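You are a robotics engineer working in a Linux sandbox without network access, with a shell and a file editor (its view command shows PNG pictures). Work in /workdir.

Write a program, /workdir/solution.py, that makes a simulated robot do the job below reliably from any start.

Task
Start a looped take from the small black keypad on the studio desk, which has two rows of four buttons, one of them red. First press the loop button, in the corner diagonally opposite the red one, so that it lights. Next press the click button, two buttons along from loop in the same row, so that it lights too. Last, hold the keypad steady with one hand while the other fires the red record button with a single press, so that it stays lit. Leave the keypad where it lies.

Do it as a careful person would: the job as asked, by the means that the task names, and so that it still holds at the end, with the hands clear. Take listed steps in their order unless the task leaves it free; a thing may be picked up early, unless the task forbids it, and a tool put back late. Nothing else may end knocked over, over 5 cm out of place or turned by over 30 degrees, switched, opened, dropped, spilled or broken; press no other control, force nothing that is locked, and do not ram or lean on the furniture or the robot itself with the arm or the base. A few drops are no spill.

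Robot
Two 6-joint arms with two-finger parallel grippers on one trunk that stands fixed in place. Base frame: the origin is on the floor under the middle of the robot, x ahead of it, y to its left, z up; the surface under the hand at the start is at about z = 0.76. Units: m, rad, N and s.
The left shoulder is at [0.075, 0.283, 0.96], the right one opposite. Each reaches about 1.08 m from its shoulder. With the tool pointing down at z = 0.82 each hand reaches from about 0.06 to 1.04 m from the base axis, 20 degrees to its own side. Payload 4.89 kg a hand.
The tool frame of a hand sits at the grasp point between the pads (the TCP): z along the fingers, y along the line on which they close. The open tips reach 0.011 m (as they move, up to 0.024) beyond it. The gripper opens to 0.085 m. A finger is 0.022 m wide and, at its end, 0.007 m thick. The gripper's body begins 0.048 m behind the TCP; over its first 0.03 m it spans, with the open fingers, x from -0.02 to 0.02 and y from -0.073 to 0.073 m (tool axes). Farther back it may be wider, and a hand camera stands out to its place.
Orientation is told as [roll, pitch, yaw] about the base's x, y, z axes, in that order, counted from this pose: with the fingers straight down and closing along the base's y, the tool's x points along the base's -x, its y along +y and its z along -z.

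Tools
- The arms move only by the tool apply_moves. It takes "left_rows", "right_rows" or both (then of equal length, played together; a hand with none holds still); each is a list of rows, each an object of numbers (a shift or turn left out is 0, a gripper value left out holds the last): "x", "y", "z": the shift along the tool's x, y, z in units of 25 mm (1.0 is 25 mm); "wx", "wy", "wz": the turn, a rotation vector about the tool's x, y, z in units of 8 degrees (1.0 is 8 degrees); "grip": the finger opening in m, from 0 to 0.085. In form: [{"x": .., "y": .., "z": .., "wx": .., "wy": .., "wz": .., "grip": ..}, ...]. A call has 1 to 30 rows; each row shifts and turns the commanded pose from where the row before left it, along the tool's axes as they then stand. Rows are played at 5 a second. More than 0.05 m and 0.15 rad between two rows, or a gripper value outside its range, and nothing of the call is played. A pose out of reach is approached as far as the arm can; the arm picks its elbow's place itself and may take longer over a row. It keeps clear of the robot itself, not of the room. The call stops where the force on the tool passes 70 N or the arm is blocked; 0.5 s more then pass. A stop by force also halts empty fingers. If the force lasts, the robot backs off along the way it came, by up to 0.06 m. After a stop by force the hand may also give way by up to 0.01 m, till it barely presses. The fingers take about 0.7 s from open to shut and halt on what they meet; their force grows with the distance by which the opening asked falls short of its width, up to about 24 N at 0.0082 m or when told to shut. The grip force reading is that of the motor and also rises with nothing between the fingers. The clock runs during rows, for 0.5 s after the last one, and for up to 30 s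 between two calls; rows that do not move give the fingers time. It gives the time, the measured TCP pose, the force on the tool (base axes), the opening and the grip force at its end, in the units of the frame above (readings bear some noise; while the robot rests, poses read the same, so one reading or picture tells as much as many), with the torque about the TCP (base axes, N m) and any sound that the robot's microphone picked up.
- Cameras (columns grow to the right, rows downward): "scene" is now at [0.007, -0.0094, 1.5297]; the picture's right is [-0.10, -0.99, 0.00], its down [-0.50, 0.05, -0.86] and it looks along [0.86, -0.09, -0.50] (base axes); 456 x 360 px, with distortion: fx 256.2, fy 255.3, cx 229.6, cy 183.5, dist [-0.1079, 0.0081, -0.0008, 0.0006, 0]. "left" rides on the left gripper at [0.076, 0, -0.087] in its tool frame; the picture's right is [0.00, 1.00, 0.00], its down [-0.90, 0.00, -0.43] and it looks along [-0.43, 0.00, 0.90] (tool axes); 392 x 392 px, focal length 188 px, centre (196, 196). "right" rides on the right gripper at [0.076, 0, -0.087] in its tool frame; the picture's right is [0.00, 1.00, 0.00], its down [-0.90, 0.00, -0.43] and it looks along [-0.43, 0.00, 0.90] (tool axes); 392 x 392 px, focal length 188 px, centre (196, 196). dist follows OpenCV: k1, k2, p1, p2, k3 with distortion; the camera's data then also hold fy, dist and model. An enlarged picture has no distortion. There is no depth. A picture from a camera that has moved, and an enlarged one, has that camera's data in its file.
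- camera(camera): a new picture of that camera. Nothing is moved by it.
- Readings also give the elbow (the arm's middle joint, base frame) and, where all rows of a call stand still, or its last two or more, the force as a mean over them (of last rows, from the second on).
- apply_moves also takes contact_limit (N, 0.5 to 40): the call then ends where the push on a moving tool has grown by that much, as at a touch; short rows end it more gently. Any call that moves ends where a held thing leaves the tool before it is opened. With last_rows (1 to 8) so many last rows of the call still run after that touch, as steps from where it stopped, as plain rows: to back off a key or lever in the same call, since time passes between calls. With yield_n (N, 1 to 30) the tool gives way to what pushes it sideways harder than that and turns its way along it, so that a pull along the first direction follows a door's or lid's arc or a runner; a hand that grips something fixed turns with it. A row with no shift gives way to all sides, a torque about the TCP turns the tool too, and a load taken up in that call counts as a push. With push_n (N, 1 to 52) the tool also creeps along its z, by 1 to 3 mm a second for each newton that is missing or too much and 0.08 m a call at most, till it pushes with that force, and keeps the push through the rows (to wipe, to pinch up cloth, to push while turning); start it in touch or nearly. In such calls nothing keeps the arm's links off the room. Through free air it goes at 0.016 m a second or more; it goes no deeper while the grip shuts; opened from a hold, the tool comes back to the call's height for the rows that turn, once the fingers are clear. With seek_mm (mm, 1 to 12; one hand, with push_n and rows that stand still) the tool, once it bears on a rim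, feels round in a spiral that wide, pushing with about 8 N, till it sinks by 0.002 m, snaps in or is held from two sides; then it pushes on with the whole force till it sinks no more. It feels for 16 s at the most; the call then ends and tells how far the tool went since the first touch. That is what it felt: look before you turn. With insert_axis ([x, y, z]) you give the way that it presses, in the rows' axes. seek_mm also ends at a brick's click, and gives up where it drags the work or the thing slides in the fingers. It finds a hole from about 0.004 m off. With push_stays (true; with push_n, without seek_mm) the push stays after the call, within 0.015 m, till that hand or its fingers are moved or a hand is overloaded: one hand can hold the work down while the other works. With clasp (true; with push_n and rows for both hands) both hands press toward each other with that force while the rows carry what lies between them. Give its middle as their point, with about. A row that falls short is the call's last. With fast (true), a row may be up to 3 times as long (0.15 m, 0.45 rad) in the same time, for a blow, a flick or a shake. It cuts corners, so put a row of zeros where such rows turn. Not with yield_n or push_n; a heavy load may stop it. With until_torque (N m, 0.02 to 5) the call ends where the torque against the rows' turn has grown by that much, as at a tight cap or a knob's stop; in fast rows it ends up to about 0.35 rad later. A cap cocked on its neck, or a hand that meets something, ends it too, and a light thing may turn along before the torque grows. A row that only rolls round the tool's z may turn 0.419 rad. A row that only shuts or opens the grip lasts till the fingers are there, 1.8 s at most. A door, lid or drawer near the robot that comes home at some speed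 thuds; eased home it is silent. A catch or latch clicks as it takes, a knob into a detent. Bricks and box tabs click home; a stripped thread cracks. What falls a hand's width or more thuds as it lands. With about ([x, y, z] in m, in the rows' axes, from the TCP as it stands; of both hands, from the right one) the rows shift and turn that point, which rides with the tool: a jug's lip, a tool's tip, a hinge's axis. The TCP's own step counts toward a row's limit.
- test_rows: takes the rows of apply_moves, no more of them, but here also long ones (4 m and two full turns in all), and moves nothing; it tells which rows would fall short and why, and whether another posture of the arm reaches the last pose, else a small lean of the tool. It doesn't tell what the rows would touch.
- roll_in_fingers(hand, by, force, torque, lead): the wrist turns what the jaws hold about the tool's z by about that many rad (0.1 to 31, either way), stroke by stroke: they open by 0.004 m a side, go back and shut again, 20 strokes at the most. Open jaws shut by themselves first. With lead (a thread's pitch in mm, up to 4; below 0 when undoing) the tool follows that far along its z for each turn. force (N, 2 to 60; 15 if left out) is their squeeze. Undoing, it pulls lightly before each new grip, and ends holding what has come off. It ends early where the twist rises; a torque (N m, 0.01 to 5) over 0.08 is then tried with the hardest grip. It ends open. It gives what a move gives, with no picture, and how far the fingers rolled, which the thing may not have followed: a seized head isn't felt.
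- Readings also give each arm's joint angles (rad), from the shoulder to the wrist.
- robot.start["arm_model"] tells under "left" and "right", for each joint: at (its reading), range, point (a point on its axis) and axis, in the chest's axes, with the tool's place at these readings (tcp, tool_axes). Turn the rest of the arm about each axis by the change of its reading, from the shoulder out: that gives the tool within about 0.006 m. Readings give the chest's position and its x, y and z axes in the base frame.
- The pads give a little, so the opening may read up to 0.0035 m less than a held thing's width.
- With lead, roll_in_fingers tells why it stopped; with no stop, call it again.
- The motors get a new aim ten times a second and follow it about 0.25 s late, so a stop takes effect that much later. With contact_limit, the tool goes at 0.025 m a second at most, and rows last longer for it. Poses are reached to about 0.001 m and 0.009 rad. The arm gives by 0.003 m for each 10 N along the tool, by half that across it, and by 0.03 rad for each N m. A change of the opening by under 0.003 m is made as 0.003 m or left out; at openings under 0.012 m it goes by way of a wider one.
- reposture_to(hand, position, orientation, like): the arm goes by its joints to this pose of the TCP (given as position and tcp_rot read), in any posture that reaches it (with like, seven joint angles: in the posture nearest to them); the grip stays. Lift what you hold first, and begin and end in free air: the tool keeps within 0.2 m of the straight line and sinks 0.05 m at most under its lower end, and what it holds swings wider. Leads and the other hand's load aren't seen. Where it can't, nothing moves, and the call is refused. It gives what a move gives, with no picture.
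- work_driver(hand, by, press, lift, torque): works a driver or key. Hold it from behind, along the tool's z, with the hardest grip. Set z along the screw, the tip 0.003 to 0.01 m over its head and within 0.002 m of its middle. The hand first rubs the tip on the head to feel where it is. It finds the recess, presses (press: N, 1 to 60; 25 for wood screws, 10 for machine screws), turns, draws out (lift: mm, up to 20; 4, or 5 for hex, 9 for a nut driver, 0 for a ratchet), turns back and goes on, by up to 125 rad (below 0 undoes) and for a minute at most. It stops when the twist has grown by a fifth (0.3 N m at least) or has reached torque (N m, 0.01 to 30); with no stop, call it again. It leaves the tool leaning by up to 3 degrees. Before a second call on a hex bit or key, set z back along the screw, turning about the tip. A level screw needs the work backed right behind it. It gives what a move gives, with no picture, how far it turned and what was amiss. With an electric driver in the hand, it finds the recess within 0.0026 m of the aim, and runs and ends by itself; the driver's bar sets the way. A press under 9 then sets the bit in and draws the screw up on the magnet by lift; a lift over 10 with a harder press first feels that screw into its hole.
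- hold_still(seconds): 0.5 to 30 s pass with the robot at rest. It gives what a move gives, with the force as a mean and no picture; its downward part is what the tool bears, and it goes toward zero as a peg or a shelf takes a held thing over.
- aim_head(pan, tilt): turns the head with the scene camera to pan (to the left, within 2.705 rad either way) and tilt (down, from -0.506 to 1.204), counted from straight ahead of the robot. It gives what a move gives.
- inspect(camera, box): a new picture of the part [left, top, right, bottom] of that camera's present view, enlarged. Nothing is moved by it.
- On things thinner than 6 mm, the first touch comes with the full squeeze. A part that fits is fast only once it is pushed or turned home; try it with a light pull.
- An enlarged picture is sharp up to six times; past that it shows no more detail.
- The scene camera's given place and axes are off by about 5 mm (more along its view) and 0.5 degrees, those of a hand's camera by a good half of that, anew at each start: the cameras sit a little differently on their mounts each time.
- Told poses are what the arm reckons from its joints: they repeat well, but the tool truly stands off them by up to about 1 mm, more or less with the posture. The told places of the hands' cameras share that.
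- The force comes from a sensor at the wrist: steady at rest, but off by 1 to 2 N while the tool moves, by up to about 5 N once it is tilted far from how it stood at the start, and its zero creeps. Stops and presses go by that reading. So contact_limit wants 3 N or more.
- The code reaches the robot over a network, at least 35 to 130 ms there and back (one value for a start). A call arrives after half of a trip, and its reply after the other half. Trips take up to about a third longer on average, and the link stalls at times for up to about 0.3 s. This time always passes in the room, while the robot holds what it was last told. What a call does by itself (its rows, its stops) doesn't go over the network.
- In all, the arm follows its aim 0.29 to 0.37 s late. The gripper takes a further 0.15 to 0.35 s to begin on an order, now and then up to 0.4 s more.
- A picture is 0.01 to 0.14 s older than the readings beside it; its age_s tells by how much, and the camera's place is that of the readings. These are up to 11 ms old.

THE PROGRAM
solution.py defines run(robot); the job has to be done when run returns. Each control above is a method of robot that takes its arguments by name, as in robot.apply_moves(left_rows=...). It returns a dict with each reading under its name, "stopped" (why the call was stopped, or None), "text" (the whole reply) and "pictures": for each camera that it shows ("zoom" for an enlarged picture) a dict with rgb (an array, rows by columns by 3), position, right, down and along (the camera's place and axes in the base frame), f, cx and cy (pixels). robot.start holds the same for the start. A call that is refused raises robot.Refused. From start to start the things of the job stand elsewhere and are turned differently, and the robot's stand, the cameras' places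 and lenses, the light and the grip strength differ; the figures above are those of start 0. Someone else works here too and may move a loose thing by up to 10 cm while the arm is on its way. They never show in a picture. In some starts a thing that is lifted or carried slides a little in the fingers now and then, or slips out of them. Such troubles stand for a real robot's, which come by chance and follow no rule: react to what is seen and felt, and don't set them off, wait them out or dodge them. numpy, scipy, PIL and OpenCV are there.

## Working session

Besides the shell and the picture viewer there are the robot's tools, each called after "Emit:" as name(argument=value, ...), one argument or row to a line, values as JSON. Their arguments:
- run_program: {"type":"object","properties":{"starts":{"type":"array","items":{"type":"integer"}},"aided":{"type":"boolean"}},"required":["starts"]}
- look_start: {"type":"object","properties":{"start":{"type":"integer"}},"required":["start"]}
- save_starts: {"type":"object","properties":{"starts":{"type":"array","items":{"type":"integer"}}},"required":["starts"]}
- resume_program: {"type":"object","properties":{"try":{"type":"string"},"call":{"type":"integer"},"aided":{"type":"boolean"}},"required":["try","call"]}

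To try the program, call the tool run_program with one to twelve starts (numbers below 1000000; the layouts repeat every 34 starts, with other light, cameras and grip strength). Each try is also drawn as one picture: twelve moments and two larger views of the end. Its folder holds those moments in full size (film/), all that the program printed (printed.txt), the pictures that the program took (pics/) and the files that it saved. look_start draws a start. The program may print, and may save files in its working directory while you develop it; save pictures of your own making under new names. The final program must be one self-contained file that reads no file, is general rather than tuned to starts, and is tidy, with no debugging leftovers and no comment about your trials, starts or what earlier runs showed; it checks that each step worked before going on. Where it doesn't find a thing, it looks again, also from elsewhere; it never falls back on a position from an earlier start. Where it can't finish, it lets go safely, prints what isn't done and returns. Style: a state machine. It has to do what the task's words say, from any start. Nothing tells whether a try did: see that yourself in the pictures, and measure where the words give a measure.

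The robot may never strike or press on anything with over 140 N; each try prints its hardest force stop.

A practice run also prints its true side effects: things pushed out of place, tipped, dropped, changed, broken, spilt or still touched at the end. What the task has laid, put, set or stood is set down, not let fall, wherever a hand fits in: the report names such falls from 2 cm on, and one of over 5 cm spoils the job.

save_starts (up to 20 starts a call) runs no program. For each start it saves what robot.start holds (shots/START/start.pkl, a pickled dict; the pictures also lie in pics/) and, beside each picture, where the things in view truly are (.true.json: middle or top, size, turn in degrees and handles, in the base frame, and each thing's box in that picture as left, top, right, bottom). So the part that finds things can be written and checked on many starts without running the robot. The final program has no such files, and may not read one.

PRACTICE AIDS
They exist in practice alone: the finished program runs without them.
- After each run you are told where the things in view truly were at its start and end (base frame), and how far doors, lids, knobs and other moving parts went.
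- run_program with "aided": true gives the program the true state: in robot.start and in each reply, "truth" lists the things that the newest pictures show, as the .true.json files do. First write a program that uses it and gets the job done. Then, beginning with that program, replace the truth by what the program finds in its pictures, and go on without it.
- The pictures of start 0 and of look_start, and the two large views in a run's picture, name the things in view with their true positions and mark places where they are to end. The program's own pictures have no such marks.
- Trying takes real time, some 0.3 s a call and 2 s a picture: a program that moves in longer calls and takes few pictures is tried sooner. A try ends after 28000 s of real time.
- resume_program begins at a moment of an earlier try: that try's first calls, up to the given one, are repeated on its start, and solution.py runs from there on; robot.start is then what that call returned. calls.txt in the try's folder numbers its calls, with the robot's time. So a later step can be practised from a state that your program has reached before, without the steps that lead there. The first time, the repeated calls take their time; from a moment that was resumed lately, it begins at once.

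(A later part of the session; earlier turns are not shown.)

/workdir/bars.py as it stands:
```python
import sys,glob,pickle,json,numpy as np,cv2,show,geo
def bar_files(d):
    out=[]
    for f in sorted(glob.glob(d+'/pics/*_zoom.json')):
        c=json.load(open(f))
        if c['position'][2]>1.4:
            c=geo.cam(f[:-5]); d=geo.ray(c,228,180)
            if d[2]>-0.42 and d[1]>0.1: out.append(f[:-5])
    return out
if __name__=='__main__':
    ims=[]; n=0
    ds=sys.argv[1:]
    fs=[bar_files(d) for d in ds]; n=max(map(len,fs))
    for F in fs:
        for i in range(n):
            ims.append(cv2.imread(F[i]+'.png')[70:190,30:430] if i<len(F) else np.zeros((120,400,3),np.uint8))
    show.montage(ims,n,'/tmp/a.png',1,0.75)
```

```bash
cd /workdir; cat runs/011_start103/dev.txt | cut -c1-220; python3 bars.py runs/011_*; ls runs/011_start103
```

```text
STATE clear_view t0.0
  1 t1.7 left 5rows [0.5801, 0.3799, 0.9501] F [0.4, 1.1, -0.2] [-0.5, -0.1, 0.2]   
  2 t4.4 right 10rows [0.5798, -0.3796, 0.9505] F [0.3, 1.1, 0.3] [-0.3, 0.5, 0.3]   
STATE survey t4.4
  furniture [('Monitor', array([0.9737, 0.895 , 0.818 ]), array([-0.0456, -0.999 , -0.    ])), ('Console', array([ 0.9283, -0.0436,  0.806 ]), array([-0.2929, -0.9561,  0.    ]))]
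STATE take_stock t5.5
  bar set()
STATE find t5.5
  6 sight scene 01234567 [0.9622 0.043  3.0777 0.7599] doubt 0.0120 ERR [-14.8   4.    0.3]
  7 sight scene 01234567 [0.9629 0.0432 3.0781 0.7599] doubt 0.0117 ERR [-14.1   4.2   0.4]
STATE measure t5.5
  plan_press left [-0.1525  0.5072 -2.1134] 0.9s
  plan_look [ 0.9601  0.0433  0.8902 -0.8014  0.5048  0.0523] 0.1s
  8 t13.9 left 21rows [0.9604, 0.0432, 0.89] F [-0.2, 0.8, 0.3] [-0.4, 0.2, 0.1]   
  10 sight left 01234567 [0.9748 0.0391 3.0806 0.7584] doubt 0.0027 ERR [-2.2  0.1  0.5]
  plan_look [ 0.9112  0.0679  0.8619 -0.1972  0.2565 -2.801 ] 0.1s
  11 t21.1 left 29rows [0.9113, 0.0679, 0.8623] F [0.4, 0.0, 0.0] [-0.2, 0.3, 0.6]   
  13 sight left 01234567 [0.9766 0.0387 3.0815 0.7586] doubt 0.0008 ERR [-0.4 -0.3  0.6]
  furniture [('Monitor', array([0.9848, 0.8926, 0.818 ]), array([-0.0363, -0.9993,  0.    ])), ('Console', array([ 0.9442, -0.0521,  0.806 ]), array([-0.2877, -0.9577, -0.    ]))]
STATE take_stock t21.1
  bar set()
STATE switch_on t21.1
  plan_press left [-0.2328  0.5751 -2.1599] 0.7s
  15 t26.1 left 8rows [1.0002, 0.0883, 0.8415] F [-0.2, 1.3, 0.6] [-0.5, 0.3, 0.4]   
  17 sight left 01234567 [0.9767 0.0386 3.0813 0.7587] doubt 0.0008 ERR [-0.3 -0.4  0.5]
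  18 t28.7 left 2rows [1.0103, 0.0567, 0.8175] F [-0.3, 1.4, 0.4] [-0.1, 0.4, 0.4]   
  20 sight left 14567 [0.9767 0.0386 3.0815 0.7587] doubt 0.0008 ERR [-0.3 -0.4  0.6]
  21 t34.0 left 20rows [1.01, 0.057, 0.8188] F [0.2, 1.1, 1.0] [-0.1, 0.1, 0.4]  click ['a touch in row 15; it went on from row 19']
  22 t35.4 left 3rows [1.0009, 0.0905, 0.842] F [0.3, 0.5, 0.3] [-0.2, 0.6, 0.8]   
STATE take_stock t35.4
  bar {'loop'}
STATE switch_on t35.4
  plan_press left [-0.1449  0.523  -2.2739] 0.8s
  24 t37.6 left 3rows [0.9436, 0.087, 0.8417] F [0.7, 0.4, 0.7] [-0.2, 0.6, 0.6]   
  26 sight left 01234567 [0.9767 0.0386 3.0817 0.7586] doubt 0.0008 ERR [-0.3 -0.4  0.6]
  27 t40.1 left 2rows [0.9596, 0.0593, 0.8185] F [0.4, 1.1, 0.4] [-0.4, 0.2, 0.7]   
  29 sight left 0134567 [0.9767 0.0386 3.082  0.7587] doubt 0.0008 ERR [-0.3 -0.4  0.6]
  30 t45.1 left 20rows [0.9605, 0.059, 0.8199] F [-0.2, 1.0, 0.9] [-0.4, 0.0, 0.8]  click ['a touch in row 13; it went on from row 19']
  31 t46.4 left 3rows [0.944, 0.0895, 0.8419] F [0.3, 1.4, 0.3] [-0.2, 0.5, 0.4]   
STATE take_stock t46.4
  bar {'loop', 'click'}
STATE steady t46.4
  33 t51.2 left 20rows [0.5798, 0.3795, 0.9515] F [0.4, 0.4, 0.5] [-0.2, 0.3, 0.2]   
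  plan_hold left [ 0.0505 -0.0378] [-0.2685  0.6526  2.8517] [1.3118 0.5923 2.5232] 7.6s
  34 t64.7 left 26rows [0.8883, 0.0795, 0.8403] F [0.3, 1.6, 0.7] [-0.2, 0.2, 0.7]   
  36 sight left 01234567 [0.9767 0.0387 3.0823 0.7588] doubt 0.0007 ERR [-0.3 -0.3  0.6]
  37 t67.6 left 2rows [0.9232, 0.0854, 0.8127] F [-0.2, 1.2, 0.7] [-0.1, 0.3, 0.6]   
  39 sight left 01234567 [0.9767 0.0387 3.0823 0.7588] doubt 0.0007 ERR [-0.3 -0.3  0.6]
  40 t70.6 left 18rows [0.9228, 0.0823, 0.8005] F [0.3, 2.0, 1.8] [0.0, 0.2, 0.8] stopped in row 11 (left hand): the force on the tool changed by as much as was asked; the   
  41 t72.7 left 7rows [0.9227, 0.0822, 0.8003] F [-1.3, 2.1, 9.0] [0.0, 0.3, 0.6]   
STATE record t72.7
  42 t77.9 right 16rows [0.7468, -0.1567, 0.952] F [-0.7, 1.6, 7.7] [-0.1, -0.5, 1.2]   
  43 t81.6 right 15rows [0.9484, -0.0109, 0.8429] F [-1.5, 1.7, 9.6] [0.4, -0.2, 0.4]   
  45 sight right 01234567 [0.9765 0.0387 3.0826 0.759 ] doubt 0.0007 ERR [-0.5 -0.3  0.6]
  46 t84.2 right 2rows [0.9338, 0.0217, 0.826] F [-1.1, 1.9, 9.0] [0.7, -0.2, 1.0]   
  48 sight right 01235 [0.9765 0.0387 3.0827 0.7591] doubt 0.0006 ERR [-0.5 -0.3  0.6]
  49 t89.5 right 20rows [0.9332, 0.0218, 0.8256] F [-0.6, 1.8, 9.3] [0.5, 0.2, 0.1]  click ['a touch in row 15; it went on from row 19']
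  50 t90.8 right 3rows [0.9486, -0.0088, 0.842] F [-0.4, 1.5, 9.4] [-0.4, 0.9, 0.1]   
STATE clear_view t90.8
  51 t96.4 right 16rows [0.739, -0.1686, 0.9494] F [-0.3, 2.0, 9.0] [0.0, 0.4, 1.6]   
  52 t100.1 right 15rows [0.5788, -0.3795, 0.9507] F [-0.2, 1.4, 9.0] [-0.2, 0.4, -0.4]   
  53 t101.6 left 4rows [0.888, 0.0805, 0.8371] F [1.3, 1.1, 0.2] [0.1, 0.3, -0.1]   
  54 t107.5 left 26rows [0.58, 0.3801, 0.9497] F [0.8, 0.8, 0.1] [-0.1, 0.3, -0.2]   
STATE take_stock t107.5
  bar {'record', 'loop', 'click'}
STATE finish t107.5
The looped take is running.
calls.txt
dev.txt
film
film.png
log.pkl
pics
printed.txt
solution.py
```

```bash
cd /workdir; for d in runs/011_*; do echo $d; grep -A14 'STATE steady' $d/dev.txt | tail -0; sed -n '/STATE steady/,/STATE clear_view/p' $d/dev.txt | cut -c1-170 | grep -v plan_ | tail -11; done | head -110
```

```text
runs/011_start103
  40 t70.6 left 18rows [0.9228, 0.0823, 0.8005] F [0.3, 2.0, 1.8] [0.0, 0.2, 0.8] stopped in row 11 (left hand): the force on the tool changed by as much as was asked; th
  41 t72.7 left 7rows [0.9227, 0.0822, 0.8003] F [-1.3, 2.1, 9.0] [0.0, 0.3, 0.6]   
STATE record t72.7
  42 t77.9 right 16rows [0.7468, -0.1567, 0.952] F [-0.7, 1.6, 7.7] [-0.1, -0.5, 1.2]   
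  43 t81.6 right 15rows [0.9484, -0.0109, 0.8429] F [-1.5, 1.7, 9.6] [0.4, -0.2, 0.4]   
  45 sight right 01234567 [0.9765 0.0387 3.0826 0.759 ] doubt 0.0007 ERR [-0.5 -0.3  0.6]
  46 t84.2 right 2rows [0.9338, 0.0217, 0.826] F [-1.1, 1.9, 9.0] [0.7, -0.2, 1.0]   
  48 sight right 01235 [0.9765 0.0387 3.0827 0.7591] doubt 0.0006 ERR [-0.5 -0.3  0.6]
  49 t89.5 right 20rows [0.9332, 0.0218, 0.8256] F [-0.6, 1.8, 9.3] [0.5, 0.2, 0.1]  click ['a touch in row 15; it went on from row 19']
  50 t90.8 right 3rows [0.9486, -0.0088, 0.842] F [-0.4, 1.5, 9.4] [-0.4, 0.9, 0.1]   
STATE clear_view t90.8
runs/011_start105
  40 t75.7 left 18rows [0.8541, 0.1903, 0.8003] F [0.1, 0.8, 1.3] [1.5, 0.8, -0.5] stopped in row 11 (left hand): the force on the tool changed by as much as was asked; t
  41 t77.8 left 7rows [0.8541, 0.1903, 0.8002] F [-2.0, 0.8, 7.8] [1.5, 0.8, -0.6]   
STATE record t77.8
  42 t82.2 right 18rows [0.746, -0.1488, 0.8938] F [-1.7, 1.0, 8.0] [2.3, 0.6, 0.2]   
  43 t86.3 right 17rows [0.904, 0.0682, 0.8423] F [-1.8, 1.0, 8.3] [1.2, 0.3, 1.3]   
  45 sight right 01234567 [0.8973 0.1442 4.7654 0.7587] doubt 0.0005 ERR [-0.7  1.2  0. ]
  46 t88.9 right 2rows [0.9102, 0.1012, 0.8249] F [-1.5, 1.2, 7.8] [1.2, 0.2, 1.2]   
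  48 sight right 012456 [0.8973 0.1442 4.7649 0.7586] doubt 0.0005 ERR [-0.7  1.2  0. ]
  49 t94.0 right 20rows [0.9099, 0.1018, 0.8264] F [-0.6, 0.9, 7.6] [1.5, 0.2, 1.2]  click ['a touch in row 13; it went on from row 19']
  50 t95.3 right 3rows [0.9009, 0.0683, 0.8421] F [-2.4, 1.8, 8.8] [1.1, 0.3, 0.8]   
STATE clear_view t95.3
runs/011_start106
  40 sight right 0123567 [0.9217 0.0405 0.3186 0.7583] doubt 0.0006 ERR [-0.3  1.5  0.3]
  41 t78.7 right 18rows [0.8503, 0.0656, 0.8093] F [-0.2, -0.9, 0.0] [-3.4, -1.1, -2.1] stopped in row 11 (right hand): the force on the tool changed by as much as was as
  42 t80.8 right 7rows [0.8504, 0.0658, 0.8091] F [-0.4, -0.9, -0.2] [-7.2, -3.5, 5.6]   
STATE record t80.8
  43 t87.6 left 23rows [0.9514, 0.0983, 0.8409] F [0.0, -0.1, 0.1] [-4.9, -1.5, 4.5]   
  45 sight left 01234567 [0.922  0.0406 0.3171 0.758 ] doubt 0.0006 ERR [0.  1.6 0.2]
  46 t90.2 left 2rows [0.9529, 0.0622, 0.824] F [-1.2, 0.0, 0.3] [-4.2, 0.2, 5.6]   
  48 sight left 0123456 [0.9221 0.0406 0.3171 0.758 ] doubt 0.0006 ERR [0.1 1.6 0.2]
  49 t95.3 left 20rows [0.9524, 0.0619, 0.8276] F [-0.9, -0.3, -0.2] [-4.4, -0.2, 5.7]  click ['a touch in row 13; it went on from row 19']
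  50 t96.7 left 3rows [0.9527, 0.0972, 0.8398] F [-0.8, -0.6, -0.3] [-4.3, -1.1, 4.4]   
STATE clear_view t96.7
runs/011_start108
  41 t77.9 left 18rows [0.923, 0.1154, 0.8] F [-1.6, 0.8, -1.1] [0.3, 1.2, -0.6] stopped in row 11 (left hand): the force on the tool changed by as much as was asked; the
  42 t80.2 left 7rows [0.9231, 0.1152, 0.7999] F [-2.6, 0.4, 5.5] [0.2, 0.8, -0.6]   
STATE record t80.2
  43 t84.2 right 16rows [0.7498, -0.1717, 0.8958] F [-2.7, 0.1, 5.5] [-0.9, 0.9, -0.9]   
  44 t88.1 right 16rows [0.9198, 0.0355, 0.8421] F [-2.3, 0.1, 5.2] [-1.0, 0.1, -0.8]   
  46 sight right 01234567 [0.9852 0.084  3.4014 0.7591] doubt 0.0005 ERR [ 0.2 -1.  -0.1]
  47 t90.8 right 2rows [0.9477, 0.0579, 0.826] F [-3.1, 0.6, 5.9] [-0.5, 0.6, -1.1]   
  49 sight right 0123456 [0.9852 0.084  3.4016 0.7591] doubt 0.0005 ERR [ 0.2 -1.  -0.1]
  50 t96.1 right 20rows [0.9471, 0.0584, 0.8271] F [0.0, 0.3, 5.9] [-0.6, -0.1, -1.1]  click ['a touch in row 13; it went on from row 19']
  51 t97.4 right 3rows [0.9182, 0.0391, 0.8421] F [-0.9, 1.3, 5.8] [-0.8, -0.4, -1.6]   
STATE clear_view t97.4
runs/011_start111
  41 t76.7 left 18rows [0.9256, 0.0475, 0.8017] F [0.3, 0.7, 1.0] [0.8, -0.3, 0.5] stopped in row 10 (left hand): the force on the tool changed by as much as was asked; t
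  42 t78.9 left 7rows [0.9255, 0.0475, 0.8016] F [-2.3, 1.0, 8.3] [1.0, -0.4, 0.3]   
STATE record t78.9
  43 t82.9 right 16rows [0.7698, -0.2151, 0.8953] F [-2.0, 0.8, 8.2] [1.1, -0.6, -0.1]   
  44 t86.7 right 15rows [0.9484, -0.0607, 0.8424] F [-1.8, 1.1, 8.3] [0.6, -0.9, -0.1]   
  46 sight right 01234567 [0.9591 0.0141 4.4755 0.7595] doubt 0.0004 ERR [0.1 0.1 0.4]
  47 t89.4 right 2rows [0.9612, -0.0279, 0.8255] F [-1.5, 0.7, 8.0] [1.0, -1.2, 0.3]   
  49 sight right 0123456 [0.959  0.0141 4.4747 0.7596] doubt 0.0004 ERR [0.  0.1 0.4]
  50 t94.8 right 20rows [0.9611, -0.0277, 0.8276] F [-1.9, 0.9, 8.2] [0.8, -0.7, -0.1]  click ['a touch in row 14; it went on from row 19']
  51 t96.2 right 3rows [0.9456, -0.059, 0.8417] F [-1.9, 1.6, 8.3] [0.9, -1.0, -0.2]   
STATE clear_view t96.2
runs/011_start112
  40 sight left 01234567 [0.9926 0.1044 4.2818 0.7587] doubt 0.0005 ERR [-0.4 -0.6  0.3]
  41 t76.6 left 18rows [0.9737, 0.1702, 0.7995] F [-0.8, 1.0, 0.8] [0.4, -1.0, -0.9] stopped in row 11 (left hand): the force on the tool changed by as much as was asked;
  42 t78.7 left 7rows [0.9736, 0.1703, 0.7993] F [-1.9, 0.8, 8.3] [0.3, -0.7, -0.8]   
STATE record t78.7
  43 t84.8 right 25rows [0.9596, 0.0359, 0.8419] F [-1.5, 1.0, 8.2] [0.9, -1.2, -1.7]   
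  45 sight right 01234567 [0.9928 0.1044 4.2809 0.7584] doubt 0.0005 ERR [-0.2 -0.6  0.3]
  46 t87.4 right 2rows [0.9809, 0.063, 0.8237] F [-1.2, 0.5, 8.2] [1.0, -1.3, -1.3]   
  48 sight right 012456 [0.9928 0.1044 4.2806 0.7584] doubt 0.0005 ERR [-0.2 -0.6  0.3]
  49 t92.3 right 20rows [0.9799, 0.0626, 0.826] F [-1.0, 0.4, 8.2] [1.0, -0.7, -1.5]  click ['a touch in row 12; it went on from row 19']
  50 t94.4 right 3rows [0.957, 0.0371, 0.8402] F [-1.4, 0.4, 8.6] [0.9, -1.6, -1.4]   
STATE clear_view t94.4
runs/011_start127
  41 sight left 01234567 [0.9856 0.0266 4.5642 0.7588] doubt 0.0005 ERR [-0.4 -0.4  0.5]
  42 t82.4 left 18rows [0.946, 0.0876, 0.7978] F [3.0, 1.7, -2.9] [0.3, -0.7, 0.5] stopped in row 11 (left hand): the force on the tool changed by as much as was asked; t
  43 t84.6 left 7rows [0.9458, 0.0876, 0.7976] F [2.3, 1.6, 4.5] [0.4, -0.9, 0.6]   
STATE record t84.6
  44 t91.8 right 25rows [0.9999, 0.0228, 0.8405] F [2.3, 1.3, 4.9] [-0.2, -1.6, 0.9]   
  46 sight right 01234567 [0.9858 0.0266 4.5627 0.7587] doubt 0.0005 ERR [-0.2 -0.4  0.4]
  47 t94.5 right 2rows [0.9864, -0.0105, 0.8245] F [2.2, 2.2, 4.7] [0.2, -1.4, 1.5]   
  49 sight right 123567 [0.9858 0.0266 4.5625 0.7586] doubt 0.0005 ERR [-1.2 -0.4  0.4]
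  50 t99.7 right 20rows [0.9862, -0.01, 0.8244] F [2.1, 1.7, 4.4] [0.1, -1.8, 0.7]  click ['a touch in row 14; it went on from row 19']
  51 t101.0 right 3rows [0.9981, 0.0225, 0.8412] F [2.8, 0.9, 4.7] [0.0, -1.5, 1.0]   
STATE clear_view t101.0
runs/011_start138
  40 sight left 0234567 [ 0.9665 -0.0187  4.5276  0.7581] doubt 0.0006 ERR [ 0.5 -0.7 -0.6]
  41 t79.9 left 18rows [0.9277, 0.0173, 0.7983] F [0.0, 0.7, 1.5] [-0.3, 2.3, -0.1] stopped in row 11 (left hand): the force on the tool changed by as much as was asked; 
  42 t82.0 left 7rows [0.9276, 0.0173, 0.7982] F [-1.2, 2.9, 8.9] [-0.4, 2.0, 0.0]   
STATE record t82.0
  43 t87.2 right 22rows [0.9763, -0.0232, 0.8421] F [-0.6, 1.4, 7.8] [0.4, 2.3, 0.0]   
  45 sight right 0123567 [ 0.9666 -0.0187  4.5286  0.7581] doubt 0.0006 ERR [ 0.6 -0.7 -0.5]
  46 t90.5 right 2rows [0.9693, -0.058, 0.8242] F [-0.3, 0.8, 9.2] [-0.1, 2.0, 0.6]   
  48 sight right 1237 [ 0.9666 -0.0187  4.5287  0.7581] doubt 0.0006 ERR [ 0.6 -0.7 -0.5]
  49 t95.2 right 20rows [0.9681, -0.0569, 0.8267] F [0.0, 0.9, 8.8] [0.2, 1.9, 0.4]  click ['a touch in row 12; it went on from row 19']
  50 t96.6 right 3rows [0.9733, -0.0226, 0.8412] F [-1.0, 1.8, 8.8] [0.7, 1.5, 0.6]   
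STATE clear_view t96.6
```

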